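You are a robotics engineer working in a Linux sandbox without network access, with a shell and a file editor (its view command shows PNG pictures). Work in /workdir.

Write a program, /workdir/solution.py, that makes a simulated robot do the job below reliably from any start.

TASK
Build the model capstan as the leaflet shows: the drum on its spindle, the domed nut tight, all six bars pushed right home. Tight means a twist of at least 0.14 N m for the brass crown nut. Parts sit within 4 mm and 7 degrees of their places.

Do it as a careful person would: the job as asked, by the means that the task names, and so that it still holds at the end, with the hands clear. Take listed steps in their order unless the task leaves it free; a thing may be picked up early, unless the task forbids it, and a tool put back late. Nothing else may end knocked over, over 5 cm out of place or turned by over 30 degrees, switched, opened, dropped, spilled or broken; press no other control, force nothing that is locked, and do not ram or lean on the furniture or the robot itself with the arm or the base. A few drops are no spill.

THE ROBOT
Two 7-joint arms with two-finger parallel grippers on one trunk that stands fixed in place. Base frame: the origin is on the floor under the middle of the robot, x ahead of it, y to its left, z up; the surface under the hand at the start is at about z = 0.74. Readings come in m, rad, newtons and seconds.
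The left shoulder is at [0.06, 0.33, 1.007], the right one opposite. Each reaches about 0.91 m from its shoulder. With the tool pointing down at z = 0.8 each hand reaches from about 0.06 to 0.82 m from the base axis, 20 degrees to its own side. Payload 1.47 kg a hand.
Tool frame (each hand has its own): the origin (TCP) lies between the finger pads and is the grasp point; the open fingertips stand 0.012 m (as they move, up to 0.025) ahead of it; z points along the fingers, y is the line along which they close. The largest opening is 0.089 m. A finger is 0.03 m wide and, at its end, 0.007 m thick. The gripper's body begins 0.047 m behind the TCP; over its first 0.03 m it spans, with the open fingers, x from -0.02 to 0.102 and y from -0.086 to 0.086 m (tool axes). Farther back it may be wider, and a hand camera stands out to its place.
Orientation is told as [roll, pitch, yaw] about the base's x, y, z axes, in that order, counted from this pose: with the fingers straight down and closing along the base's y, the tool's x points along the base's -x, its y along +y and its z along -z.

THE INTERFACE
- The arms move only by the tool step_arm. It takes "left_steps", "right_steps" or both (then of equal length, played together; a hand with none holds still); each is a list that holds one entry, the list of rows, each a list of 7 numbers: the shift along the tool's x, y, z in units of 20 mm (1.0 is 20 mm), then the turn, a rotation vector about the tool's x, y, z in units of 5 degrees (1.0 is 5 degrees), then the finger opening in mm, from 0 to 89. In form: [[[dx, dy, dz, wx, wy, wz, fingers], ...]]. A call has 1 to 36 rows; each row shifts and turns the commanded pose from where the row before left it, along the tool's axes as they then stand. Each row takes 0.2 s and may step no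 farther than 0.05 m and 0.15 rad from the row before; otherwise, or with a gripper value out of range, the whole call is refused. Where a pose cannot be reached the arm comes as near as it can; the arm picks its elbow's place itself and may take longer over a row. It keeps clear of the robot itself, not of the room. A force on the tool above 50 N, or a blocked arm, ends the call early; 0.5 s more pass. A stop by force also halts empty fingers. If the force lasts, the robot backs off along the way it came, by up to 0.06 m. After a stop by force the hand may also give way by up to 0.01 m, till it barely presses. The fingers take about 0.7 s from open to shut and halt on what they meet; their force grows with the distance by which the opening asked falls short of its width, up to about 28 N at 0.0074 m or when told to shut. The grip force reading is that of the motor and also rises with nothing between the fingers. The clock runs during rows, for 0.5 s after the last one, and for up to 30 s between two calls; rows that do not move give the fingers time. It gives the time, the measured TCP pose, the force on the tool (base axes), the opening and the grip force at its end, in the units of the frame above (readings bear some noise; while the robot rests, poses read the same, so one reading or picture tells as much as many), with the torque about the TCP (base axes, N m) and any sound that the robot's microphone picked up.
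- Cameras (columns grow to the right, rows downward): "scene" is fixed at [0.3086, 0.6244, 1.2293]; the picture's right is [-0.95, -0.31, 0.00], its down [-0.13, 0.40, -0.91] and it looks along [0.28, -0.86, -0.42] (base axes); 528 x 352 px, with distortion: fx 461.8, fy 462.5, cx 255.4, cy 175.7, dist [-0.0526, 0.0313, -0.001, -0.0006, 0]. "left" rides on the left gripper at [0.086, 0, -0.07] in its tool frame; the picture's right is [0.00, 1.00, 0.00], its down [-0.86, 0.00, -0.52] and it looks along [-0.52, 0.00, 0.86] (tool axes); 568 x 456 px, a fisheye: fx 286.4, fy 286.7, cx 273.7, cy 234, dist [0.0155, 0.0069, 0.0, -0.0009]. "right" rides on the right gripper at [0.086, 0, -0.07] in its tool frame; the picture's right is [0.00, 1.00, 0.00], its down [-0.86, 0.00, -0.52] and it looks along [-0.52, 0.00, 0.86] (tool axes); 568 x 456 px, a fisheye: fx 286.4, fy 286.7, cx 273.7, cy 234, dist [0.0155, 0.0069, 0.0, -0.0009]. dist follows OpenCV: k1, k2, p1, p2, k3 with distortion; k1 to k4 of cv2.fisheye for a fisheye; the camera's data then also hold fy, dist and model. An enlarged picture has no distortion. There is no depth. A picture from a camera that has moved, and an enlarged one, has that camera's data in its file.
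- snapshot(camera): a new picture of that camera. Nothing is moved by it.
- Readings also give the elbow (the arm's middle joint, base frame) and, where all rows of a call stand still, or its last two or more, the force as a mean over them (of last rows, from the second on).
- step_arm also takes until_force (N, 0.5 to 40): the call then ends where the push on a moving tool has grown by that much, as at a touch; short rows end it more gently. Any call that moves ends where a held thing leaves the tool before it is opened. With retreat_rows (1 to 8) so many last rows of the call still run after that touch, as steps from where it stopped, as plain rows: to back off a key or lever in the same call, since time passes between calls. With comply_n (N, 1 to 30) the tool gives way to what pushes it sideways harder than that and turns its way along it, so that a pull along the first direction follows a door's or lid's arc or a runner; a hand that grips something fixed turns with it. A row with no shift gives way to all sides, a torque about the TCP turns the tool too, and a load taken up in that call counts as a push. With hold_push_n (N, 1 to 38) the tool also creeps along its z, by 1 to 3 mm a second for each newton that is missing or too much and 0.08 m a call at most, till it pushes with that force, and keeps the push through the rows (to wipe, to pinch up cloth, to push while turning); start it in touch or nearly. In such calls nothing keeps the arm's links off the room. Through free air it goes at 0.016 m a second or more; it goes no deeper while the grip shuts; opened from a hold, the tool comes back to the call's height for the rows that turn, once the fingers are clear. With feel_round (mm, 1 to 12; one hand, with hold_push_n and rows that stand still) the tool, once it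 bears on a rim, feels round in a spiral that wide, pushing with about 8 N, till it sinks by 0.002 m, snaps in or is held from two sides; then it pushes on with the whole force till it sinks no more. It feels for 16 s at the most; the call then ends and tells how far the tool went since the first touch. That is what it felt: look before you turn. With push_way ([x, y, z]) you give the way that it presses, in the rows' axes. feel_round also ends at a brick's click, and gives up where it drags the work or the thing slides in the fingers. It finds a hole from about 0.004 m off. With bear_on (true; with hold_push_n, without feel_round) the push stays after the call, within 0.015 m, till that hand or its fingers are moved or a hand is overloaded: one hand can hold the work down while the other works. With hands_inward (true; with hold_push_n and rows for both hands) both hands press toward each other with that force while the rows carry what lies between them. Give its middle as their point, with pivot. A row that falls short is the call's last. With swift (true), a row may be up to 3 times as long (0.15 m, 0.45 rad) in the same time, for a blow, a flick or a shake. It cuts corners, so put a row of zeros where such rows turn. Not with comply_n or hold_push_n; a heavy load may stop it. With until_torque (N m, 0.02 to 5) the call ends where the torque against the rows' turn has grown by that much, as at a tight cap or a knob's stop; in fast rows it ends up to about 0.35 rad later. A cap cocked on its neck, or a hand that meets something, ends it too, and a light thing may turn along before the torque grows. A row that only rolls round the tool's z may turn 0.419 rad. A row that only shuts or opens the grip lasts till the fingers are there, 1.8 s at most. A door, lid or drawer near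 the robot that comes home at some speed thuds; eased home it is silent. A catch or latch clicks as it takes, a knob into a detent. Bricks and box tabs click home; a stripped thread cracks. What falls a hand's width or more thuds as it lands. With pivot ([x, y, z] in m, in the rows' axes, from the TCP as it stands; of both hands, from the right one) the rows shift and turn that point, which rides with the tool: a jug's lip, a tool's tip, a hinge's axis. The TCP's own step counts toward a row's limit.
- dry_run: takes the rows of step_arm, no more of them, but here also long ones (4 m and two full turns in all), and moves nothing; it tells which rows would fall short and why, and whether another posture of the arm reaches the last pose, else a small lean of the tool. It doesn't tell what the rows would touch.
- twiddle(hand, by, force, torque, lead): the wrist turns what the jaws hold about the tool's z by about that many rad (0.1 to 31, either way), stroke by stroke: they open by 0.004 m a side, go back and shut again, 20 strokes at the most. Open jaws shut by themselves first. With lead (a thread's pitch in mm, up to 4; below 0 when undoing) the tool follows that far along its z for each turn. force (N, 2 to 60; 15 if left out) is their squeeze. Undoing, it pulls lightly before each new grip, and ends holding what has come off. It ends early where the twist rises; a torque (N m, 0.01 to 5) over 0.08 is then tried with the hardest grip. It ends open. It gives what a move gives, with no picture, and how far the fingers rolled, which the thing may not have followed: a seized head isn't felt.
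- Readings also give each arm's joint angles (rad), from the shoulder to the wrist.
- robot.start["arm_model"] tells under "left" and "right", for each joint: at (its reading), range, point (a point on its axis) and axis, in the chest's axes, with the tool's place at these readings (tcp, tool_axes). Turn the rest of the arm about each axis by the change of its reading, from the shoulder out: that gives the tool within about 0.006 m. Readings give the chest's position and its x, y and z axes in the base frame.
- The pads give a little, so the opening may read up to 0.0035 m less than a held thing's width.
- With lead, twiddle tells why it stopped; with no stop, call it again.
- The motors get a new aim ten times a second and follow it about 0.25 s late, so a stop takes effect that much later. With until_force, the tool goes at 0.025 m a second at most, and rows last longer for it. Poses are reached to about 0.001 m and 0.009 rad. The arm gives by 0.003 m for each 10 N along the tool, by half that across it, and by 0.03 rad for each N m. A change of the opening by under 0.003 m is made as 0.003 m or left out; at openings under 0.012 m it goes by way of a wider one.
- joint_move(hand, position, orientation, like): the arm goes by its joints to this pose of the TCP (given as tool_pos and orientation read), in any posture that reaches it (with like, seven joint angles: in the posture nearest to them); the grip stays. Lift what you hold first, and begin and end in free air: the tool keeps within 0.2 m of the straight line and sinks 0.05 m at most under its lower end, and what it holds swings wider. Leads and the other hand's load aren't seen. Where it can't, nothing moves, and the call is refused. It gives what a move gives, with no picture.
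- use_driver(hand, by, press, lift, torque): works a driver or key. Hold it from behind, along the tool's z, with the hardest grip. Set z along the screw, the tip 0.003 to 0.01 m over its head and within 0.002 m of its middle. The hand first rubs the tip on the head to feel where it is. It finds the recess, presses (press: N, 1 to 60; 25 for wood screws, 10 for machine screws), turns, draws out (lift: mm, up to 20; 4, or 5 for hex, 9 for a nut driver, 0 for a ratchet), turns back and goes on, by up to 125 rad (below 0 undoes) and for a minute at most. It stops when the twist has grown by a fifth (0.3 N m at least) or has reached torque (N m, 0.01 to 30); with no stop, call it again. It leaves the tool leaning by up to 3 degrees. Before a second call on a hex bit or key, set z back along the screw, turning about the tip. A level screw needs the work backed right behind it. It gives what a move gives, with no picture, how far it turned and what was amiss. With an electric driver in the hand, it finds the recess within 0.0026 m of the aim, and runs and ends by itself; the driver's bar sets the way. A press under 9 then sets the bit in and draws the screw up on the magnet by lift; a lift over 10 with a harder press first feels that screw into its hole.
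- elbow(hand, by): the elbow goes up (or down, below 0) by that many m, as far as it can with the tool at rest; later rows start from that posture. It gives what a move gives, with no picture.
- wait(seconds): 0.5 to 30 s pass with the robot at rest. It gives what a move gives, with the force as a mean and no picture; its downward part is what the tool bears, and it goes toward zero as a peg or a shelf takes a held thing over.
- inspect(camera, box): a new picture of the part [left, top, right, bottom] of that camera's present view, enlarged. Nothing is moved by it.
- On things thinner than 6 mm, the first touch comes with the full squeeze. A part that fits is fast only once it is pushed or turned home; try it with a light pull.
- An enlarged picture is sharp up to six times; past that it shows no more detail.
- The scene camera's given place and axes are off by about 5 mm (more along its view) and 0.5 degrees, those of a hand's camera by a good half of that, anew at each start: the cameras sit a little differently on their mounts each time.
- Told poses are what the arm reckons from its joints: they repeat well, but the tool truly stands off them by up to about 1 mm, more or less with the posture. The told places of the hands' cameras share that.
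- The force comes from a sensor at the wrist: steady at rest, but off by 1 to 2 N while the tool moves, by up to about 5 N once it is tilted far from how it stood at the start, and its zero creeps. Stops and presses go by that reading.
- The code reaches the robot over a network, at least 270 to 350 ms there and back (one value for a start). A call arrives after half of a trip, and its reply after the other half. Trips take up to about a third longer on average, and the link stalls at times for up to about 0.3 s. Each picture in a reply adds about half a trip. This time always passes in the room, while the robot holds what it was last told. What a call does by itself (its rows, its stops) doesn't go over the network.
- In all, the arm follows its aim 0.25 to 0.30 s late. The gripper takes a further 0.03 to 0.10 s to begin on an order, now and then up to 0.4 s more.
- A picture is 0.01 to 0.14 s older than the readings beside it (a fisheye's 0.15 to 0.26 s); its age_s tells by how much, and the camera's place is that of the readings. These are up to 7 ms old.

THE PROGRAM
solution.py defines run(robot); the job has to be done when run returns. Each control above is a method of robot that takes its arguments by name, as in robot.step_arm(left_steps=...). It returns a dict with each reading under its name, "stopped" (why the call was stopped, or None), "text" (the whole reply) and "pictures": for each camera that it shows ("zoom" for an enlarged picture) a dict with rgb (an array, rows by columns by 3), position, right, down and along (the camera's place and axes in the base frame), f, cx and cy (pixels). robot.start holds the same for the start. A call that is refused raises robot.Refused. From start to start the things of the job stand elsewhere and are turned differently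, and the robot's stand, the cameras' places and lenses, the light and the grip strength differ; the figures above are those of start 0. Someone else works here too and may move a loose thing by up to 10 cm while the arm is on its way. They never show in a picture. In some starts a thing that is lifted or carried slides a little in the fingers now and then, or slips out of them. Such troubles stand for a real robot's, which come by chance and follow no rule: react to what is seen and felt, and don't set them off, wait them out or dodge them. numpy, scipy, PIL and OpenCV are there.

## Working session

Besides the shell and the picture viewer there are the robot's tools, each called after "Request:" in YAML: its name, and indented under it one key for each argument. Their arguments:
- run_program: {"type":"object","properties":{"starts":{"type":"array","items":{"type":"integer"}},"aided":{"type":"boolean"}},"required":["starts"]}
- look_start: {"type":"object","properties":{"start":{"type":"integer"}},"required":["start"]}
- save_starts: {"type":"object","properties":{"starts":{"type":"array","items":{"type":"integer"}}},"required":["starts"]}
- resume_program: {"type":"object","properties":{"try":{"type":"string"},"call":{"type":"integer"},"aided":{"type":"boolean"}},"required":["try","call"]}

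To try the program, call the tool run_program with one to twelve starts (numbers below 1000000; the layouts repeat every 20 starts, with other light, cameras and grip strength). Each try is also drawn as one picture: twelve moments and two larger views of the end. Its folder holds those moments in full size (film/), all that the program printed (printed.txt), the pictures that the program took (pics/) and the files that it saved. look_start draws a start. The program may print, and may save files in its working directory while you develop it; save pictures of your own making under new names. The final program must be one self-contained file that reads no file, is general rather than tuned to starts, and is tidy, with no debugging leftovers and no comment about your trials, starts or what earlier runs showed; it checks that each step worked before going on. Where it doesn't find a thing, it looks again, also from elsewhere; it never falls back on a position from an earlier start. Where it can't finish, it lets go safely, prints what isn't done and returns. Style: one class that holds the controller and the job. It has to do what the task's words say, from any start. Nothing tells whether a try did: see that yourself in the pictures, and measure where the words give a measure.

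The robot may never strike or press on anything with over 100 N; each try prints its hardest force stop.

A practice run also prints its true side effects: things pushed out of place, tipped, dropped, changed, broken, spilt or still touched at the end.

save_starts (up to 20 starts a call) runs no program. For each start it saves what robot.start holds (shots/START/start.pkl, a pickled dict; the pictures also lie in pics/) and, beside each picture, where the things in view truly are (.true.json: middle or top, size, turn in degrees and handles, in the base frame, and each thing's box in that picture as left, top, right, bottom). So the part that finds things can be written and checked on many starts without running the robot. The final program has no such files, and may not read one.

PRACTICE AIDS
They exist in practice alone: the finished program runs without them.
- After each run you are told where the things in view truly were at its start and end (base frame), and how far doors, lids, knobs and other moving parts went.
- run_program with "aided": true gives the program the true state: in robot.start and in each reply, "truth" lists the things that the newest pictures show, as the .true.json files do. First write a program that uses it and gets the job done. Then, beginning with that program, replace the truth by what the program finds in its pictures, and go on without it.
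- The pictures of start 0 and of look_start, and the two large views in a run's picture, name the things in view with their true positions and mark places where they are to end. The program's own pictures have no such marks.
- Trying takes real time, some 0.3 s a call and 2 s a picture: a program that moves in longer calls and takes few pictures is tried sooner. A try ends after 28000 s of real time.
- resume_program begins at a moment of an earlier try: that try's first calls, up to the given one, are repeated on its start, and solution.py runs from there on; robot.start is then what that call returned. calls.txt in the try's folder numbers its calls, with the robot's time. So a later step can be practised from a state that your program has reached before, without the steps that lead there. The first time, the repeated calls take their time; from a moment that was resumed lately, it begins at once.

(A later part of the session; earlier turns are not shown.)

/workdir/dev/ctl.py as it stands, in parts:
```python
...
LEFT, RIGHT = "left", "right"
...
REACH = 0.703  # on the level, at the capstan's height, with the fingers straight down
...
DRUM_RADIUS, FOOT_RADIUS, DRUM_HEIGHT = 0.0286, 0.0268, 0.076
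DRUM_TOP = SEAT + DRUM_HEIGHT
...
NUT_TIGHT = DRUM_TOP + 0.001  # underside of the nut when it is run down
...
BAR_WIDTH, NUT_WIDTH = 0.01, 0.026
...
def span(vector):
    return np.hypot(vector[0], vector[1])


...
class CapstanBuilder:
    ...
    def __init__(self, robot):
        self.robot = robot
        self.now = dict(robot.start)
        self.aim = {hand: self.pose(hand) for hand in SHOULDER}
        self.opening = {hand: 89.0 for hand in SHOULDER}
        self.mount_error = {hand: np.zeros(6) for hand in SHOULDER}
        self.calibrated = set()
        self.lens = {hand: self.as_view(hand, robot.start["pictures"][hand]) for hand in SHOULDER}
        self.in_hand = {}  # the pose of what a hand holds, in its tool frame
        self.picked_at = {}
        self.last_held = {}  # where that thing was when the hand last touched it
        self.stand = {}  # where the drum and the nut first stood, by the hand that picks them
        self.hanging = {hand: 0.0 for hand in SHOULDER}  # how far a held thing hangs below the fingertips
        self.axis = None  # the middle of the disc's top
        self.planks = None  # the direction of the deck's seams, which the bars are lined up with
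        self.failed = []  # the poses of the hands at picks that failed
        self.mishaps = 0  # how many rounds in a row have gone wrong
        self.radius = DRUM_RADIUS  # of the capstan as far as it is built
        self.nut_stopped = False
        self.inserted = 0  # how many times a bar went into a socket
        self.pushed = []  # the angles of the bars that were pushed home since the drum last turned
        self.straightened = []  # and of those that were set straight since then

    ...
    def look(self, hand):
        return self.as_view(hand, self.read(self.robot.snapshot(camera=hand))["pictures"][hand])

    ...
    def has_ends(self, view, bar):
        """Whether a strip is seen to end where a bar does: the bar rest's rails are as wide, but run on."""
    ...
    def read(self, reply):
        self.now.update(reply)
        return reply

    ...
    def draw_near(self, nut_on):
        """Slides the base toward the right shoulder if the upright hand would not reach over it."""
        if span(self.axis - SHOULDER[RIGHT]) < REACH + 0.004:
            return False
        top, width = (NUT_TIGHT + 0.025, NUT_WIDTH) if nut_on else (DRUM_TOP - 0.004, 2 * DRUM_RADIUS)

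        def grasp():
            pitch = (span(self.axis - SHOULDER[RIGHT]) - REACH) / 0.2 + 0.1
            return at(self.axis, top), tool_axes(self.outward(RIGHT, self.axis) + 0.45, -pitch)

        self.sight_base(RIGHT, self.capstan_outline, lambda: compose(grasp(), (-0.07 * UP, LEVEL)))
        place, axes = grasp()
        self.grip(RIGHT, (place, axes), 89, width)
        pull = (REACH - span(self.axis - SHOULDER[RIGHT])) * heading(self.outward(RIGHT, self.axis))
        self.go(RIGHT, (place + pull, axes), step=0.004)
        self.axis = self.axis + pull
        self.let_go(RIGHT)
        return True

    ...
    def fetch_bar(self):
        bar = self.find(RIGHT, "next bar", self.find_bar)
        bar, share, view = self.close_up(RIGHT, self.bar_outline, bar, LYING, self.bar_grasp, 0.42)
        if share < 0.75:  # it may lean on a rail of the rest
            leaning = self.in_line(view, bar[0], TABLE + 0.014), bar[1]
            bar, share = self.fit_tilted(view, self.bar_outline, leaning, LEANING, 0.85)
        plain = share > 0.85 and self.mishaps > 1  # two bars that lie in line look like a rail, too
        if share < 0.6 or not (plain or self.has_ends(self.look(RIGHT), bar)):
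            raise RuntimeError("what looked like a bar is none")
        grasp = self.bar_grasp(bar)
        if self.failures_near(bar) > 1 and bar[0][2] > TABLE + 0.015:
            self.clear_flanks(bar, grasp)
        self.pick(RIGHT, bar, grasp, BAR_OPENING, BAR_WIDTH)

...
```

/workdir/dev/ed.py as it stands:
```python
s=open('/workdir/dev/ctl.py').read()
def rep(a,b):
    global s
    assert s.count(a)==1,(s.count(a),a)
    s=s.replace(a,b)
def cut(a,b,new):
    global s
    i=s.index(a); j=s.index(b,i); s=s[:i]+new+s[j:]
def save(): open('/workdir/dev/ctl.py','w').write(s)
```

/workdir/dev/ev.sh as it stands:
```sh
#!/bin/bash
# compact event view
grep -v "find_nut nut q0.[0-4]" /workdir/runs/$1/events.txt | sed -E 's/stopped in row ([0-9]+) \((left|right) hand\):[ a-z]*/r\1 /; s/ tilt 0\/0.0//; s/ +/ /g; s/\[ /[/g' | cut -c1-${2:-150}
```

```bash
cd /workdir; dev/ev.sh 077_start333 230 | grep -E "ENDS|close_up|PROBLEM|straddle|BARS" | tail -62 | cut -c1-230
```

```text
 514.2 straddle [0.691 -0.017 0.872] swing 1.20 room -6.1
 545.2 BARS J 0.11 planks 15 
 552.2 #18 close_up bar q0.90 [0.6185 -0.197 0.7578] err [1.7 -1.8 -0.8] tilt 0/0.1 
 552.2 #19 ENDS True 28:-0.00 30:0.10
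 552.2 straddle [0.619 -0.197 0.773] swing 1.18 room 48.1
 634.0 BARS 21:-0.0/-0.0 J -0.023 planks 15 derr 0.0 perr -0.3
 646.7 #30 close_up bar q0.90 [0.7439 -0.2095 0.7578] err [1.3 -1.1 -0.8] tilt 0/0.2 
 646.7 #31 ENDS True 29:-0.00 30:-0.00
 646.7 straddle [0.744 -0.209 0.773] swing 1.25 room 45.0
 696.4 BARS -39:0.4/-0.1 21:0.4/0.2 J -0.183 planks 15 derr -0.8 perr -0.3
 709.1 #38 close_up bar q0.88 [0.66 -0.2013 0.7579] err [2.2 -1.2 -0.9] tilt 0/0.2 
 709.1 #39 ENDS True 29:0.01 30:-0.01
 709.1 straddle [0.66 -0.201 0.773] swing 1.27 room 46.7
 757.4 BARS -98:1.2/-1.1 -38:0.6/0.7 22:0.3/1.3 J -0.298 planks 15 derr -0.4 perr -0.3
 763.0 straddle [0.694 -0.016 0.871] swing 0.45 room 4.2
 784.4 BARS -98:1.0/-1.1 -38:0.5/0.8 22:0.3/1.1 J -0.272 planks 15 derr -1.3 perr -0.3
 797.6 #49 close_up bar q0.94 [0.7863 -0.2136 0.7575] err [1.3 -2.5 -0.2] tilt 0/0.1 
 797.6 #50 ENDS True 29:-0.00 30:0.00
 797.6 straddle [0.784 -0.214 0.772] swing 1.31 room 56.2
 847.0 BARS -99:1.4/-0.8 -159:2.0/-1.1 -39:0.4/2.4 21:0.2/0.5 J -0.38 planks 15 derr 0.4 perr -0.3
 852.7 straddle [0.694 -0.016 0.871] swing 0.45 room 4.2
 865.0 PROBLEM the right hand did not get where it was sent ['mount_bars', 'draw_near', 'go', 'follow'] [0.6924, -0.0163, 0.8746] [-0.006, -0.133, 0.906] [0.674, 0.88, -0.401, 1.093, 0.405, 1.117, 2.501] 
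 873.8 BARS -99:1.2/-1.0 -159:2.0/-1.2 -39:0.7/2.3 21:0.2/1.1 J -0.344 planks 15 derr 0.3 perr -0.3
 886.6 #60 close_up bar q0.83 [0.7021 -0.2054 0.7581] err [1.3 -1.2 -1.1] tilt 0/0.2 
 886.6 #61 ENDS True 30:0.01 30:-0.41
 886.6 straddle [0.702 -0.205 0.773] swing 1.32 room 47.0
 931.4 BARS -100:1.5/1.2 140:2.5/-1.6 -160:2.0/-0.9 -40:0.2/1.7 20:0.2/0.2 J -0.436 planks 15 derr 0.5 perr -0.3
 967.7 #72 close_up bar q0.77 [0.6177 -0.2295 0.7562] err [-69. 115.3 9. ] tilt 10/0.1 
 967.7 #73 ENDS False 30:-0.00 30:0.31
 967.7 PROBLEM what looked like a bar is none ['mount_bars', 'fetch_bar'] [0.6211, -0.2388, 0.8219] [-0.005, 0.003, 3.077] [0.819, 0.651, -0.777, 1.784, 0.562, 0.937, -0.134] taken
 984.8 BARS -100:1.4/1.2 140:2.4/-1.7 -160:1.9/-0.9 -40:0.2/1.7 20:0.0/0.1 J 0.155 planks 15 derr 0.5 perr -0.3
1021.0 #82 close_up bar q0.70 [0.6178 -0.2295 0.7561] err [-70. 114.5 9.4] tilt 10/0.0 
1021.0 #83 ENDS False 30:0.00 30:0.30
1021.0 PROBLEM what looked like a bar is none ['mount_bars', 'fetch_bar'] [0.6242, -0.2385, 0.8239] [-0.005, 0.0, 3.087] [0.234, 0.503, -0.086, 1.791, 0.061, 0.848, 0.175] taken
1036.7 BARS -100:1.3/1.2 140:2.5/-1.6 -160:1.9/-0.8 -40:0.2/1.5 20:0.1/-0.1 J -0.059 planks 15 derr 0.5 perr -0.3
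1072.2 #91 close_up bar q0.85 [0.6174 -0.1647 0.7509] err [-74.8 48.5 15.5] tilt 10/0.1 
1072.2 straddle [0.599 -0.163 0.772] swing 5.87 room -1.0
1090.5 PROBLEM the fingers met something on their way in ['mount_bars', 'fetch_bar', 'pick', 'grip', 'straddle', 'straddle'] [0.6006, -0.1636, 0.7903] [0.01, -0.005, -0.103] [0.176, 0.545, 0.134, 1.841, -0.091, 0.754, -2.683] 
1115.1 BARS -100:1.5/1.2 140:2.5/-1.6 -160:2.0/-0.9 -40:0.4/1.8 20:0.0/-0.2 J -0.037 planks 15 derr 0.5 perr -0.3
1144.8 #98 close_up bar q0.81 [0.6177 -0.2294 0.7563] err [-68.7 115.3 10.1] tilt 10/0.0 
1144.8 #99 ENDS False 30:-0.00 30:0.30
1144.8 PROBLEM what looked like a bar is none ['mount_bars', 'fetch_bar'] [0.6214, -0.2385, 0.8228] [0.004, 0.0, 3.074] [0.557, 0.545, -0.452, 1.792, 0.295, 0.873, 0.038] taken
1161.0 BARS -100:1.4/1.2 140:2.5/-1.6 -160:1.9/-0.9 -40:0.3/1.7 20:0.0/-0.3 J -0.035 planks 15 derr 0.5 perr -0.3
1187.0 #105 close_up bar q0.82 [0.6152 -0.2286 0.7539] err [-72.9 113.7 11.6] tilt 10/0.2 
1187.0 #106 ENDS False 30:0.00 30:0.31
1187.0 PROBLEM what looked like a bar is none ['mount_bars', 'fetch_bar'] [0.6238, -0.2354, 0.8216] [-0.004, 0.001, 3.089] [0.709, 0.604, -0.634, 1.777, 0.445, 0.906, -0.07] taken
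1203.8 BARS -100:1.5/1.3 140:2.5/-1.6 -160:2.0/-0.9 -40:0.3/1.8 20:0.0/-0.2 J 0.154 planks 15 derr 0.5 perr -0.3
1222.1 #111 close_up bar q0.75 [0.6173 -0.2291 0.756 ] err [-67.1 116.2 9.9] tilt 10/0.0 
1222.1 #112 ENDS False 30:0.00 30:0.29
1222.1 PROBLEM what looked like a bar is none ['mount_bars', 'fetch_bar'] [0.6225, -0.2376, 0.824] [0.002, 0.004, 3.056] [0.166, 0.496, -0.002, 1.801, -0.003, 0.843, 0.251] taken
1237.6 BARS -100:1.3/1.2 140:2.5/-1.5 -160:1.8/-0.8 -40:0.3/1.7 20:0.0/-0.2 J 0.009 planks 15 derr 0.4 perr -0.3
1253.0 #116 close_up bar q0.81 [0.616 -0.229 0.7546] err [-69.9 115.3 10.8] tilt 10/0.2 
1253.0 #117 ENDS False 30:-0.01 30:0.31
1253.0 PROBLEM what looked like a bar is none ['mount_bars', 'fetch_bar'] [0.6215, -0.2353, 0.8218] [-0.005, 0.0, 3.07] [0.588, 0.555, -0.485, 1.792, 0.333, 0.874, 0.019] taken
1269.4 BARS -100:1.3/1.2 140:2.5/-1.6 -160:1.8/-0.8 -40:0.2/1.6 20:-0.1/-0.3 J 0.117 planks 15 derr 0.5 perr -0.3
1305.8 #126 close_up bar q0.72 [0.6182 -0.2291 0.7566] err [-68. 115.1 9.2] tilt 10/0.0 
1305.8 #127 ENDS False 30:0.00 30:0.30
1305.8 PROBLEM what looked like a bar is none ['mount_bars', 'fetch_bar'] [0.624, -0.2373, 0.8234] [0.0, 0.002, 3.072] [0.253, 0.503, -0.103, 1.792, 0.066, 0.846, 0.188] taken
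1321.5 BARS -100:1.4/1.3 140:2.6/-1.6 -160:2.0/-0.8 -40:0.3/1.6 20:0.1/-0.3 J 0.126 planks 15 derr 0.5 perr -0.3
1357.0 #135 close_up bar q0.73 [0.6171 -0.229 0.7555] err [-69.6 114.8 10.6] tilt 10/0.1 
1357.0 #136 ENDS False 30:0.00 30:0.31
1357.0 PROBLEM what looked like a bar is none ['mount_bars', 'fetch_bar'] [0.6195, -0.2384, 0.8213] [-0.002, -0.005, 3.077] [0.248, 0.497, -0.098, 1.808, 0.066, 0.843, 0.182] taken
```

View /workdir/runs/077_start333/film.png

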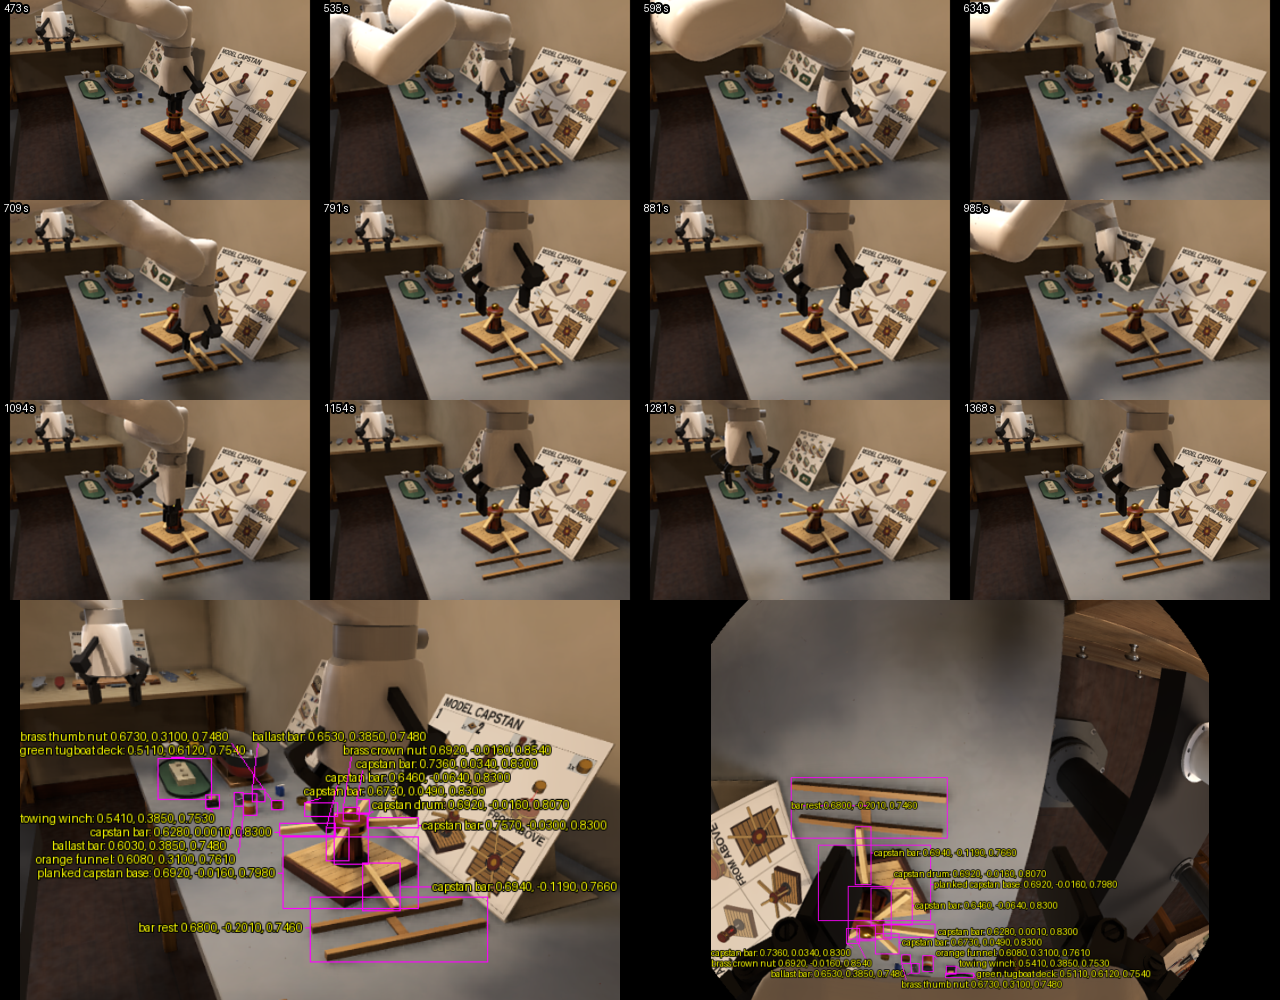

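```bash
cd /workdir; awk '$1>755 && $1<875' runs/077_start333/events.txt | cut -c1-260; grep -n "" runs/077_start333/calls.txt | sed -n '1,3p'; awk '{print}' runs/077_start333/calls.txt | grep -E " (85[0-9]|86[0-9]|87[0-2])(\.[0-9])? ?s" | cut -c1-260
```

```text
 757.4 #42 sight_base top q0.96 [ 0.694  -0.0161  0.7693] err [ 2.  -1.2  0.3] tilt 0/0.0 
 757.4 #43 survey_bars bar_end q0.83 [ 0.6492 -0.065   0.8298] err [ 1.3 -0.5  0.6] tilt 3/3.0 
 757.4 BARS -98:1.2/-1.1 -38:0.6/0.7 22:0.3/1.3 J -0.298 planks 15 derr -0.4 perr -0.3
 763.0 #44 sight_base capstan q0.71 [ 0.6939 -0.016   0.7692] err [-0.4 -2.2 -0.1] tilt 0/0.0 
 763.0 straddle [ 0.694 -0.016  0.871] swing 0.45 room 4.2
 784.4 #45 sight_base top q0.99 [ 0.6934 -0.0164  0.7692] err [ 1.9 -0.5  0.4] tilt 0/0.0 
 784.4 #46 survey_bars bar_end q0.83 [ 0.6488 -0.0655  0.8298] err [ 1.2 -1.3  0.6] tilt 3/3.0 
 784.4 BARS -98:1.0/-1.1 -38:0.5/0.8 22:0.3/1.1 J -0.272 planks 15 derr -1.3 perr -0.3
 797.6 #49 close_up bar q0.94 [ 0.7863 -0.2136  0.7575] err [ 1.3 -2.5 -0.2] tilt 0/0.1 
 797.6 #50 ENDS True 29:-0.00 30:0.00
 797.6 straddle [ 0.784 -0.214  0.772] swing 1.31 room 56.2
 814.2 #51 sight_base capstan q0.72 [ 0.6935 -0.017   0.7692] err [ 1.4 -1.1 -0.2] tilt 0/0.0 
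 814.2 socket q0.70 err -1.0
 818.3 #52 sight_held bar q0.83 [ 0.7325 -0.1326  0.8334] err [ 1.7  0.  -0.5] tilt 1/0.8 
 818.3 held [ 0.4  0.6 14.5] slid [ 0.5  0.6 -0.2] [ 0.   0.4 -0.2]
 828.5 > touch stopped in row 15 (right hand): [0.7153, -0.0796, 0.8474] [0.2, -1.1, -0.3]
 838.2 > touch stopped in row 4 (right hand): [0.6468, -0.0651, 0.8479] [-0.3, -0.8, 0.0]
 838.2 pushed 0.3
 847.0 #53 sight_base top q0.97 [ 0.6936 -0.0163  0.7693] err [ 1.9 -0.8  0.2] tilt 0/0.0 
 847.0 #54 survey_bars bar_end q0.85 [ 0.6484 -0.0647  0.8298] err [ 1.2 -0.9  0.6] tilt 3/3.0 
 847.0 #54 survey_bars bar_end q0.89 [6.294e-01 6.000e-04 8.298e-01] err [ 1.  -1.   0.5] tilt 3/3.0 
 847.0 BARS -99:1.4/-0.8 -159:2.0/-1.1 -39:0.4/2.4 21:0.2/0.5 J -0.38 planks 15 derr 0.4 perr -0.3
 852.7 #55 sight_base capstan q0.74 [ 0.6939 -0.0161  0.7692] err [-1.1 -1.6 -0.1] tilt 0/0.0 
 852.7 straddle [ 0.694 -0.016  0.871] swing 0.45 room 4.2
 865.0 PROBLEM the right hand did not get where it was sent ['mount_bars', 'draw_near', 'go', 'follow'] [0.6924, -0.0163, 0.8746] [-0.006, -0.133, 0.906] [0.674, 0.88, -0.401, 1.093, 0.405, 1.117, 2.501] 
 873.8 #56 sight_base top q0.97 [ 0.6931 -0.0167  0.7693] err [ 1.1 -0.6  0.1] tilt 0/0.0 
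 873.8 #57 survey_bars bar_end q0.86 [ 0.6473 -0.0646  0.8298] err [ 1.1 -0.8  0.5] tilt 3/3.0 
 873.8 #57 survey_bars bar_end q0.89 [6.286e-01 3.000e-04 8.298e-01] err [ 1.3 -1.   0.6] tilt 3/3.0 
 873.8 BARS -99:1.2/-1.0 -159:2.0/-1.2 -39:0.7/2.3 21:0.2/1.1 J -0.344 planks 15 derr 0.3 perr -0.3
1:1 5.5 s joint_move
2:2 7.0 s joint_move
3:3 7.3 s snapshot
358 852.7 s step_arm
359 853.0 s inspect
360 855.1 s step_arm
361 856.4 s step_arm
362 857.7 s step_arm
363 859.0 s step_arm
364 861.4 s step_arm
365 863.5 s step_arm
366 865.0 s step_arm
367 867.1 s step_arm
368 869.0 s step_arm
```

```bash
cd /workdir/dev; python - <<'E'
from ed import *
rep('''        plain = share > 0.85 and self.mishaps > 1  # two bars that lie in line look like a rail, too
        if share < 0.6 or not (plain or self.has_ends(self.look(RIGHT), bar)):
            raise''','''        plain = share > 0.88 and self.mishaps > 1  # two bars that lie in line look like a rail, too
        if share < 0.6 or not (plain or self.has_ends(self.look(RIGHT), bar)):
            self.failed.append(bar)
            raise''')
rep('''        self.failed = []  # the poses of the hands at picks that failed
''','''        self.failed = []  # the poses of the hands at picks that failed, and of things mistaken for bars
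''')
rep('''        top, width = (NUT_TIGHT + 0.025, NUT_WIDTH) if nut_on else (DRUM_TOP - 0.004, 2 * DRUM_RADIUS)
''','''        top, width = (NUT_TIGHT + 0.025, NUT_WIDTH) if nut_on else (DRUM_TOP - 0.004, 2 * DRUM_RADIUS)
        slack = 0.006 if nut_on else 0.002
''')
rep("pull = (REACH - span(self.axis","pull = (REACH - slack - span(self.axis")
save()
E
awk 'length>120' ctl.py | wc -l
python - <<'E'
import ast,re
s=open('/workdir/dev/ctl.py').read(); t=ast.parse(s)
names=[n.name for n in ast.walk(t) if isinstance(n,ast.FunctionDef)]+[x.id for n in t.body if isinstance(n,ast.Assign) for tg in n.targets for x in ast.walk(tg) if isinstance(x,ast.Name)]
print([n for n in names if len(re.findall(r'\b'+n+r'\b',s))<2])
print([a for a in set(re.findall(r'self\.(\w+)',s)) if len(re.findall(r'\b'+a+r'\b',s))<2])
E
cd /workdir; cp dev/ctl.py solution.py; python -c "import solution"
```

```text
0
['__init__']
[]
```

Request:
run_program:
  starts: [2009,2013,2019,2001,2002,2003,2004,2005,2006,2007]

```text
start 2009: the program ran to its end; ended at 806 s after 315 calls; force stops 0; side effects: none; picture: runs/078_start2009/film.png
truly, at the start (base frame, m): planked capstan base middle [0.709, -0.016, 0.798], turned -12.0 degrees; capstan drum middle [0.723, 0.191, 0.778], turned -93.0 degrees; capstan bar middle [0.548, -0.258, 0.757], turned -81.0 degrees; capstan bar middle [0.589, -0.253, 0.757], turned -86.0 degrees; capstan bar middle [0.631, -0.248, 0.757], turned -82.0 degrees; capstan bar middle [0.673, -0.243, 0.757], turned -80.0 degrees; capstan bar middle [0.714, -0.238, 0.757], turned -85.0 degrees; capstan bar middle [0.756, -0.233, 0.757], turned -83.0 degrees; brass crown nut middle [0.564, -0.054, 0.748], turned 58.0 degrees; bar rest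 middle [0.652, -0.246, 0.746], turned -83.0 degrees; safety goggles middle [0.25, -0.65, 0.987], turned -180.0 degrees; orange funnel middle [0.608, 0.31, 0.761], turned -90.0 degrees; towing winch middle [0.541, 0.385, 0.753], turned -96.0 degrees; brass thumb nut middle [0.673, 0.31, 0.748], turned 90.0 degrees; ballast bar middle [0.603, 0.385, 0.748], turned -93.0 degrees; ballast bar middle [0.653, 0.385, 0.748], turned -87.0 degrees
truly, at the end (base frame, m): planked capstan base middle [0.69, -0.026, 0.798], turned -12.0 degrees; capstan drum middle [0.69, -0.026, 0.807], turned -74.0 degrees; capstan bar middle [0.755, -0.041, 0.83], turned -12.0 degrees; capstan bar middle [0.709, -0.089, 0.83], turned -72.0 degrees; capstan bar middle [0.644, -0.074, 0.83], turned -132.0 degrees; capstan bar middle [0.735, 0.023, 0.83], turned 48.0 degrees; capstan bar middle [0.67, 0.037, 0.83], turned 108.0 degrees; capstan bar middle [0.625, -0.011, 0.83], turned 168.0 degrees; brass crown nut middle [0.69, -0.026, 0.854], turned 170.0 degrees; bar rest middle [0.652, -0.246, 0.746], turned -83.0 degrees; towing winch middle [0.541, 0.385, 0.753], turned -96.0 degrees; orange funnel middle [0.608, 0.31, 0.761], turned -90.0 degrees; ballast bar middle [0.653, 0.385, 0.748], turned -87.0 degrees; brass thumb nut middle [0.673, 0.31, 0.748], turned 90.0 degrees; safety goggles middle [0.25, -0.65, 0.987], turned -180.0 degrees; blue rudder servo middle [0.708, 0.385, 0.754], turned -80.0 degrees
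the capstan is built

start 2013: the program ran to its end; ended at 856 s after 340 calls; force stops 0; side effects: none; picture: runs/078_start2013/film.png
truly, at the start (base frame, m): planked capstan base middle [0.704, -0.005, 0.798], turned -164.0 degrees; capstan drum middle [0.643, 0.183, 0.778], turned -135.0 degrees; capstan bar middle [0.575, -0.191, 0.757], turned -94.0 degrees; capstan bar middle [0.617, -0.195, 0.757], turned -99.0 degrees; capstan bar middle [0.659, -0.199, 0.757], turned -95.0 degrees; capstan bar middle [0.701, -0.204, 0.757], turned -93.0 degrees; capstan bar middle [0.743, -0.208, 0.757], turned -98.0 degrees; capstan bar middle [0.784, -0.212, 0.757], turned -96.0 degrees; brass crown nut middle [0.493, -0.099, 0.748], turned -130.0 degrees; safety goggles middle [0.25, -0.65, 0.987], turned -180.0 degrees; orange funnel middle [0.608, 0.31, 0.761], turned -90.0 degrees; towing winch middle [0.541, 0.385, 0.753], turned -96.0 degrees; brass thumb nut middle [0.673, 0.31, 0.748], turned 90.0 degrees; bar rest middle [0.68, -0.202, 0.746], turned -96.0 degrees; ballast bar middle [0.603, 0.385, 0.748], turned -93.0 degrees; ballast bar middle [0.653, 0.385, 0.748], turned -87.0 degrees
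truly, at the end (base frame, m): planked capstan base middle [0.684, -0.016, 0.798], turned -165.0 degrees; capstan drum middle [0.684, -0.015, 0.807], turned -105.0 degrees; capstan bar middle [0.748, 0.003, 0.83], turned 17.0 degrees; capstan bar middle [0.732, -0.062, 0.83], turned -43.0 degrees; capstan bar middle [0.666, -0.079, 0.83], turned -105.0 degrees; capstan bar middle [0.7, 0.049, 0.83], turned 77.0 degrees; capstan bar middle [0.636, 0.031, 0.83], turned 135.0 degrees; capstan bar middle [0.62, -0.034, 0.83], turned -164.0 degrees; brass crown nut middle [0.684, -0.016, 0.854], turned -137.0 degrees; bar rest middle [0.68, -0.202, 0.746], turned -96.0 degrees; towing winch middle [0.541, 0.385, 0.753], turned -96.0 degrees; ballast bar middle [0.603, 0.385, 0.748], turned -93.0 degrees; orange funnel middle [0.608, 0.31, 0.761], turned -90.0 degrees; ballast bar middle [0.653, 0.385, 0.748], turned -87.0 degrees; brass thumb nut middle [0.673, 0.31, 0.748], turned 90.0 degrees; blue rudder servo middle [0.708, 0.385, 0.754], turned -80.0 degrees
the capstan is built

start 2019: the program ran to its end; ended at 879 s after 340 calls; force stops 0; side effects: none; picture: runs/078_start2019/film.png
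truly, at the start (base frame, m): planked capstan base middle [0.74, -0.016, 0.798], turned 106.0 degrees; capstan drum middle [0.573, 0.15, 0.778], turned -87.0 degrees; capstan bar middle [0.574, -0.287, 0.757], turned -69.0 degrees; capstan bar middle [0.614, -0.273, 0.757], turned -74.0 degrees; capstan bar middle [0.654, -0.259, 0.757], turned -70.0 degrees; capstan bar middle [0.693, -0.245, 0.757], turned -68.0 degrees; capstan bar middle [0.733, -0.232, 0.757], turned -73.0 degrees; capstan bar middle [0.772, -0.218, 0.757], turned -71.0 degrees; brass crown nut middle [0.449, 0.03, 0.748], turned -154.0 degrees; orange funnel middle [0.608, 0.31, 0.761], turned -90.0 degrees; towing winch middle [0.541, 0.385, 0.753], turned -96.0 degrees; brass thumb nut middle [0.673, 0.31, 0.748], turned 90.0 degrees; safety goggles middle [0.25, -0.65, 0.987], turned -180.0 degrees; ballast bar middle [0.603, 0.385, 0.748], turned -93.0 degrees; ballast bar middle [0.653, 0.385, 0.748], turned -87.0 degrees; bar rest middle [0.673, -0.252, 0.746], turned -71.0 degrees
truly, at the end (base frame, m): planked capstan base middle [0.697, -0.033, 0.798], turned 105.0 degrees; capstan drum middle [0.697, -0.032, 0.807], turned -14.0 degrees; capstan bar middle [0.65, -0.079, 0.83], turned -136.0 degrees; capstan bar middle [0.632, -0.017, 0.83], turned 167.0 degrees; capstan bar middle [0.714, -0.097, 0.83], turned -76.0 degrees; capstan bar middle [0.743, 0.016, 0.83], turned 47.0 degrees; capstan bar middle [0.677, 0.031, 0.83], turned 107.0 degrees; capstan bar middle [0.761, -0.048, 0.83], turned -13.0 degrees; brass crown nut middle [0.697, -0.033, 0.854], turned -173.0 degrees; bar rest middle [0.673, -0.252, 0.746], turned -71.0 degrees; towing winch middle [0.541, 0.385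, 0.753], turned -96.0 degrees; green tugboat deck middle [0.511, 0.612, 0.754], turned -90.0 degrees; orange funnel middle [0.608, 0.31, 0.761], turned -90.0 degrees; ballast bar middle [0.653, 0.385, 0.748], turned -87.0 degrees; brass thumb nut middle [0.673, 0.31, 0.748], turned 90.0 degrees; safety goggles middle [0.25, -0.65, 0.987], turned -180.0 degrees
the capstan is built

start 2001: the program ran to its end; ended at 866 s after 357 calls; force stops 0; side effects: none; picture: runs/078_start2001/film.png
truly, at the start (base frame, m): planked capstan base middle [0.679, -0.045, 0.798], turned -93.0 degrees; capstan drum middle [0.663, 0.158, 0.778], turned 46.0 degrees; capstan bar middle [0.493, -0.256, 0.757], turned -87.0 degrees; capstan bar middle [0.535, -0.256, 0.757], turned -92.0 degrees; capstan bar middle [0.577, -0.255, 0.757], turned -88.0 degrees; capstan bar middle [0.619, -0.254, 0.757], turned -86.0 degrees; capstan bar middle [0.661, -0.254, 0.757], turned -91.0 degrees; capstan bar middle [0.703, -0.253, 0.757], turned -89.0 degrees; brass crown nut middle [0.487, -0.093, 0.748], turned 43.0 degrees; safety goggles middle [0.2, -0.65, 0.987], turned 180.0 degrees; orange funnel middle [0.558, 0.31, 0.761], turned -90.0 degrees; brass thumb nut middle [0.623, 0.31, 0.748], turned 90.0 degrees; bar rest middle [0.598, -0.255, 0.746], turned -89.0 degrees; towing winch middle [0.491, 0.385, 0.753], turned -96.0 degrees; brass thumb nut middle [0.685, 0.31, 0.748], turned 90.0 degrees; ballast bar middle [0.553, 0.385, 0.748], turned -93.0 degrees
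truly, at the end (base frame, m): planked capstan base middle [0.678, -0.044, 0.798], turned -93.0 degrees; capstan drum middle [0.678, -0.044, 0.807], turned 86.0 degrees; capstan bar middle [0.681, 0.023, 0.83], turned 88.0 degrees; capstan bar middle [0.737, -0.013, 0.83], turned 28.0 degrees; capstan bar middle [0.733, -0.08, 0.83], turned -33.0 degrees; capstan bar middle [0.622, -0.007, 0.83], turned 147.0 degrees; capstan bar middle [0.618, -0.074, 0.83], turned -154.0 degrees; capstan bar middle [0.674, -0.11, 0.83], turned -93.0 degrees; brass crown nut middle [0.678, -0.044, 0.854], turned 39.0 degrees; bar rest middle [0.598, -0.255, 0.746], turned -89.0 degrees; towing winch middle [0.491, 0.385, 0.753], turned -96.0 degrees; orange funnel middle [0.558, 0.31, 0.761], turned -90.0 degrees; green tugboat deck middle [0.461, 0.612, 0.754], turned -90.0 degrees; ballast bar middle [0.603, 0.385, 0.748], turned -87.0 degrees; brass thumb nut middle [0.623, 0.31, 0.748], turned 90.0 degrees; blue rudder servo middle [0.658, 0.385, 0.754], turned -80.0 degrees
drum on the spindle: the part is no longer where it was seen
the capstan is built

start 2002: the program ran to its end; ended at 839 s after 337 calls; force stops 0; side effects: none; picture: runs/078_start2002/film.png
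truly, at the start (base frame, m): planked capstan base middle [0.64, -0.025, 0.798], turned -141.0 degrees; capstan drum middle [0.672, 0.155, 0.778], turned -60.0 degrees; capstan bar middle [0.52, -0.299, 0.757], turned -73.0 degrees; capstan bar middle [0.561, -0.288, 0.757], turned -78.0 degrees; capstan bar middle [0.601, -0.276, 0.757], turned -74.0 degrees; capstan bar middle [0.642, -0.265, 0.757], turned -72.0 degrees; capstan bar middle [0.682, -0.254, 0.757], turned -77.0 degrees; capstan bar middle [0.723, -0.243, 0.757], turned -75.0 degrees; brass crown nut middle [0.473, 0.059, 0.748], turned 148.0 degrees; safety goggles middle [0.2, -0.65, 0.987], turned -180.0 degrees; bar rest middle [0.622, -0.271, 0.746], turned -75.0 degrees; orange funnel middle [0.558, 0.31, 0.761], turned -90.0 degrees
truly, at the end (base frame, m): planked capstan base middle [0.638, -0.025, 0.798], turned -141.0 degrees; capstan drum middle [0.638, -0.024, 0.807], turned -22.0 degrees; capstan bar middle [0.7, -0.049, 0.83], turned -21.0 degrees; capstan bar middle [0.69, 0.018, 0.83], turned 40.0 degrees; capstan bar middle [0.627, 0.041, 0.83], turned 100.0 degrees; capstan bar middle [0.576, 0.0, 0.83], turned 159.0 degrees; capstan bar middle [0.586, -0.066, 0.83], turned -141.0 degrees; capstan bar middle [0.647, -0.09, 0.83], turned -82.0 degrees; brass crown nut middle [0.638, -0.025, 0.854], turned 138.0 degrees; bar rest middle [0.622, -0.271, 0.746], turned -75.0 degrees; towing winch middle [0.491, 0.385, 0.753], turned -96.0 degrees; ballast bar middle [0.553, 0.385, 0.748], turned -93.0 degrees; orange funnel middle [0.558, 0.31, 0.761], turned -90.0 degrees; green tugboat deck middle [0.461, 0.612, 0.754], turned -90.0 degrees; ballast bar middle [0.603, 0.385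, 0.748], turned -87.0 degrees; brass thumb nut middle [0.623, 0.31, 0.748], turned 90.0 degrees
the capstan is built

start 2003: the program ran to its end; ended at 982 s after 410 calls; force stops 0; side effects: none; picture: runs/078_start2003/film.png
truly, at the start (base frame, m): planked capstan base middle [0.547, -0.031, 0.798], turned -23.0 degrees; capstan drum middle [0.468, 0.185, 0.778], turned 47.0 degrees; capstan bar middle [0.402, -0.211, 0.757], turned -108.0 degrees; capstan bar middle [0.442, -0.225, 0.757], turned -113.0 degrees; capstan bar middle [0.481, -0.24, 0.757], turned -109.0 degrees; capstan bar middle [0.521, -0.254, 0.757], turned -107.0 degrees; capstan bar middle [0.56, -0.269, 0.757], turned -112.0 degrees; capstan bar middle [0.599, -0.283, 0.757], turned -110.0 degrees; brass crown nut middle [0.385, -0.082, 0.748], turned 138.0 degrees; bar rest middle [0.501, -0.247, 0.746], turned -110.0 degrees; safety goggles middle [0.15, -0.65, 0.987], turned 180.0 degrees; capstan leaflet middle [0.808, -0.051, 0.873], turned -93.0 degrees; orange funnel middle [0.508, 0.31, 0.761], turned -90.0 degrees; brass thumb nut middle [0.573, 0.31, 0.748], turned 90.0 degrees; brass thumb nut middle [0.635, 0.31, 0.748], turned 90.0 degrees
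truly, at the end (base frame, m): planked capstan base middle [0.545, -0.03, 0.798], turned -23.0 degrees; capstan drum middle [0.544, -0.03, 0.807], turned 157.0 degrees; capstan bar middle [0.534, 0.036, 0.83], turned 99.0 degrees; capstan bar middle [0.597, 0.012, 0.83], turned 39.0 degrees; capstan bar middle [0.606, -0.054, 0.83], turned -21.0 degrees; capstan bar middle [0.553, -0.095, 0.83], turned -82.0 degrees; capstan bar middle [0.483, -0.005, 0.83], turned 159.0 degrees; capstan bar middle [0.492, -0.07, 0.83], turned -142.0 degrees; brass crown nut middle [0.545, -0.03, 0.854], turned 161.0 degrees; towing winch middle [0.441, 0.385, 0.753], turned -96.0 degrees; bar rest middle [0.501, -0.247, 0.746], turned -110.0 degrees; orange funnel middle [0.508, 0.31, 0.761], turned -90.0 degrees; green tugboat deck middle [0.411, 0.612, 0.754], turned -90.0 degrees; ballast bar middle [0.553, 0.385, 0.748], turned -87.0 degrees; brass thumb nut middle [0.573, 0.31, 0.748], turned 90.0 degrees; blue rudder servo middle [0.608, 0.385, 0.754], turned -80.0 degrees
drum on the spindle: the part slipped out of the fingers
nut tight: the part slipped out of the fingers
the capstan is built

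start 2004: the program ran to its end; ended at 1012 s after 420 calls; force stops 0; side effects: none; picture: runs/078_start2004/film.png
truly, at the start (base frame, m): planked capstan base middle [0.645, -0.122, 0.798], turned 80.0 degrees; capstan drum middle [0.661, 0.088, 0.778], turned -113.0 degrees; capstan bar middle [0.453, -0.395, 0.757], turned -62.0 degrees; capstan bar middle [0.491, -0.377, 0.757], turned -67.0 degrees; capstan bar middle [0.529, -0.359, 0.757], turned -63.0 degrees; capstan bar middle [0.567, -0.341, 0.757], turned -61.0 degrees; capstan bar middle [0.604, -0.322, 0.757], turned -66.0 degrees; capstan bar middle [0.642, -0.304, 0.757], turned -64.0 degrees; brass crown nut middle [0.435, -0.154, 0.748], turned 35.0 degrees; safety goggles middle [0.2, -0.75, 0.987], turned -180.0 degrees; bar rest middle [0.548, -0.35, 0.746], turned -64.0 degrees; orange funnel middle [0.558, 0.21, 0.761], turned -90.0 degrees; brass thumb nut middle [0.623, 0.21, 0.748], turned 90.0 degrees; towing winch middle [0.491, 0.285, 0.753], turned -96.0 degrees; brass thumb nut middle [0.685, 0.21, 0.748], turned 90.0 degrees; ballast bar middle [0.553, 0.285, 0.748], turned -93.0 degrees
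truly, at the end (base frame, m): planked capstan base middle [0.643, -0.122, 0.798], turned 80.0 degrees; capstan drum middle [0.643, -0.122, 0.807], turned -43.0 degrees; capstan bar middle [0.595, -0.075, 0.83], turned 135.0 degrees; capstan bar middle [0.579, -0.14, 0.83], turned -164.0 degrees; capstan bar middle [0.691, -0.168, 0.83], turned -44.0 degrees; capstan bar middle [0.707, -0.102, 0.83], turned 17.0 degrees; capstan bar middle [0.659, -0.057, 0.83], turned 76.0 degrees; capstan bar middle [0.627, -0.186, 0.83], turned -104.0 degrees; brass crown nut middle [0.643, -0.122, 0.854], turned 29.0 degrees; bar rest middle [0.548, -0.35, 0.746], turned -64.0 degrees; green tugboat deck middle [0.461, 0.512, 0.754], turned -90.0 degrees; towing winch middle [0.491, 0.285, 0.753], turned -96.0 degrees; ballast bar middle [0.553, 0.285, 0.748], turned -93.0 degrees; open tugboat hull middle [0.618, 0.512, 0.788], turned -90.0 degrees; orange funnel middle [0.558, 0.21, 0.761], turned -90.0 degrees; ballast bar middle [0.603, 0.285, 0.748], turned -87.0 degrees
the capstan is built

start 2005: the program ran to its end; ended at 810 s after 330 calls; force stops 0; side effects: none; picture: runs/078_start2005/film.png
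truly, at the start (base frame, m): planked capstan base middle [0.456, 0.025, 0.798], turned 92.0 degrees; capstan drum middle [0.444, 0.178, 0.778], turned -67.0 degrees; capstan bar middle [0.388, -0.189, 0.757], turned -86.0 degrees; capstan bar middle [0.43, -0.188, 0.757], turned -91.0 degrees; capstan bar middle [0.472, -0.187, 0.757], turned -87.0 degrees; capstan bar middle [0.514, -0.186, 0.757], turned -85.0 degrees; capstan bar middle [0.556, -0.184, 0.757], turned -90.0 degrees; capstan bar middle [0.598, -0.183, 0.757], turned -88.0 degrees; brass crown nut middle [0.295, -0.192, 0.748], turned 12.0 degrees; bar rest middle [0.493, -0.186, 0.746], turned -88.0 degrees; orange funnel middle [0.458, 0.31, 0.761], turned -90.0 degrees; safety goggles middle [0.1, -0.65, 0.987], turned -180.0 degrees; brass thumb nut middle [0.523, 0.31, 0.748], turned 90.0 degrees
truly, at the end (base frame, m): planked capstan base middle [0.455, 0.025, 0.798], turned 92.0 degrees; capstan drum middle [0.455, 0.025, 0.807], turned -28.0 degrees; capstan bar middle [0.514, -0.005, 0.83], turned -27.0 degrees; capstan bar middle [0.511, 0.062, 0.83], turned 34.0 degrees; capstan bar middle [0.396, 0.055, 0.83], turned 154.0 degrees; capstan bar middle [0.457, -0.041, 0.83], turned -89.0 degrees; capstan bar middle [0.451, 0.092, 0.83], turned 95.0 degrees; capstan bar middle [0.4, -0.011, 0.83], turned -147.0 degrees; brass crown nut middle [0.455, 0.025, 0.854], turned 27.0 degrees; ballast bar middle [0.453, 0.385, 0.748], turned -93.0 degrees; orange funnel middle [0.458, 0.31, 0.761], turned -90.0 degrees; ballast bar middle [0.503, 0.385, 0.748], turned -87.0 degrees; bar rest middle [0.493, -0.186, 0.746], turned -88.0 degrees; brass thumb nut middle [0.523, 0.31, 0.748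], turned 90.0 degrees; blue rudder servo middle [0.558, 0.385, 0.754], turned -80.0 degrees; open tugboat hull middle [0.518, 0.612, 0.788], turned -90.0 degrees
the capstan is built

start 2006: the program ran to its end; ended at 789 s after 313 calls; force stops 0; side effects: none; picture: runs/078_start2006/film.png
truly, at the start (base frame, m): planked capstan base middle [0.631, -0.075, 0.798], turned -63.0 degrees; capstan drum middle [0.577, 0.109, 0.778], turned -55.0 degrees; capstan bar middle [0.442, -0.271, 0.757], turned -112.0 degrees; capstan bar middle [0.48, -0.288, 0.757], turned -117.0 degrees; capstan bar middle [0.518, -0.305, 0.757], turned -113.0 degrees; capstan bar middle [0.557, -0.323, 0.757], turned -111.0 degrees; capstan bar middle [0.595, -0.34, 0.757], turned -116.0 degrees; capstan bar middle [0.633, -0.357, 0.757], turned -114.0 degrees; brass crown nut middle [0.445, -0.098, 0.748], turned -147.0 degrees; bar rest middle [0.538, -0.314, 0.746], turned -114.0 degrees; orange funnel middle [0.558, 0.26, 0.761], turned -90.0 degrees; towing winch middle [0.491, 0.335, 0.753], turned -96.0 degrees
truly, at the end (base frame, m): planked capstan base middle [0.633, -0.075, 0.798], turned -62.0 degrees; capstan drum middle [0.634, -0.075, 0.807], turned -4.0 degrees; capstan bar middle [0.7, -0.079, 0.83], turned -2.0 degrees; capstan bar middle [0.664, -0.135, 0.83], turned -63.0 degrees; capstan bar middle [0.669, -0.019, 0.83], turned 58.0 degrees; capstan bar middle [0.597, -0.13, 0.83], turned -123.0 degrees; capstan bar middle [0.604, -0.016, 0.83], turned 117.0 degrees; capstan bar middle [0.567, -0.07, 0.83], turned 175.0 degrees; brass crown nut middle [0.633, -0.075, 0.854], turned -155.0 degrees; bar rest middle [0.538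, -0.314, 0.746], turned -114.0 degrees; towing winch middle [0.491, 0.335, 0.753], turned -96.0 degrees; green tugboat deck middle [0.461, 0.562, 0.754], turned -90.0 degrees; ballast bar middle [0.553, 0.335, 0.748], turned -93.0 degrees; orange funnel middle [0.558, 0.26, 0.761], turned -90.0 degrees; ballast bar middle [0.603, 0.335, 0.748], turned -87.0 degrees; open tugboat hull middle [0.618, 0.562, 0.788], turned -90.0 degrees
the capstan is built

start 2007: the program ran to its end; ended at 779 s after 299 calls; force stops 0; side effects: none; picture: runs/078_start2007/film.png
truly, at the start (base frame, m): planked capstan base middle [0.58, -0.008, 0.798], turned -144.0 degrees; capstan drum middle [0.52, 0.163, 0.778], turned -89.0 degrees; capstan bar middle [0.467, -0.265, 0.757], turned -73.0 degrees; capstan bar middle [0.508, -0.254, 0.757], turned -78.0 degrees; capstan bar middle [0.548, -0.244, 0.757], turned -74.0 degrees; capstan bar middle [0.589, -0.233, 0.757], turned -72.0 degrees; capstan bar middle [0.629, -0.222, 0.757], turned -77.0 degrees; capstan bar middle [0.67, -0.211, 0.757], turned -75.0 degrees; brass crown nut middle [0.42, -0.035, 0.748], turned 82.0 degrees; bar rest middle [0.569, -0.238, 0.746], turned -75.0 degrees; orange funnel middle [0.508, 0.31, 0.761], turned -90.0 degrees; brass thumb nut middle [0.573, 0.31, 0.748], turned 90.0 degrees; capstan leaflet middle [0.827, 0.035, 0.873], turned -85.0 degrees; brass thumb nut middle [0.635, 0.31, 0.748], turned 90.0 degrees; towing winch middle [0.441, 0.385, 0.753], turned -96.0 degrees; safety goggles middle [0.15, -0.65, 0.987], turned -180.0 degrees
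truly, at the end (base frame, m): planked capstan base middle [0.581, -0.006, 0.798], turned -144.0 degrees; capstan drum middle [0.582, -0.006, 0.807], turned -23.0 degrees; capstan bar middle [0.643, -0.03, 0.83], turned -21.0 degrees; capstan bar middle [0.634, 0.035, 0.83], turned 38.0 degrees; capstan bar middle [0.573, 0.06, 0.83], turned 98.0 degrees; capstan bar middle [0.52, 0.019, 0.83], turned 158.0 degrees; capstan bar middle [0.529, -0.046, 0.83], turned -143.0 degrees; capstan bar middle [0.588, -0.072, 0.83], turned -85.0 degrees; brass crown nut middle [0.581, -0.006, 0.854], turned 73.0 degrees; towing winch middle [0.441, 0.385, 0.753], turned -96.0 degrees; bar rest middle [0.569, -0.238, 0.746], turned -75.0 degrees; ballast bar middle [0.503, 0.385, 0.748], turned -93.0 degrees; orange funnel middle [0.508, 0.31, 0.761], turned -90.0 degrees; ballast bar middle [0.553, 0.385, 0.748], turned -87.0 degrees; green tugboat deck middle [0.411, 0.612, 0.754], turned -90.0 degrees; brass thumb nut middle [0.573, 0.31, 0.748], turned 90.0 degrees
the capstan is built
```

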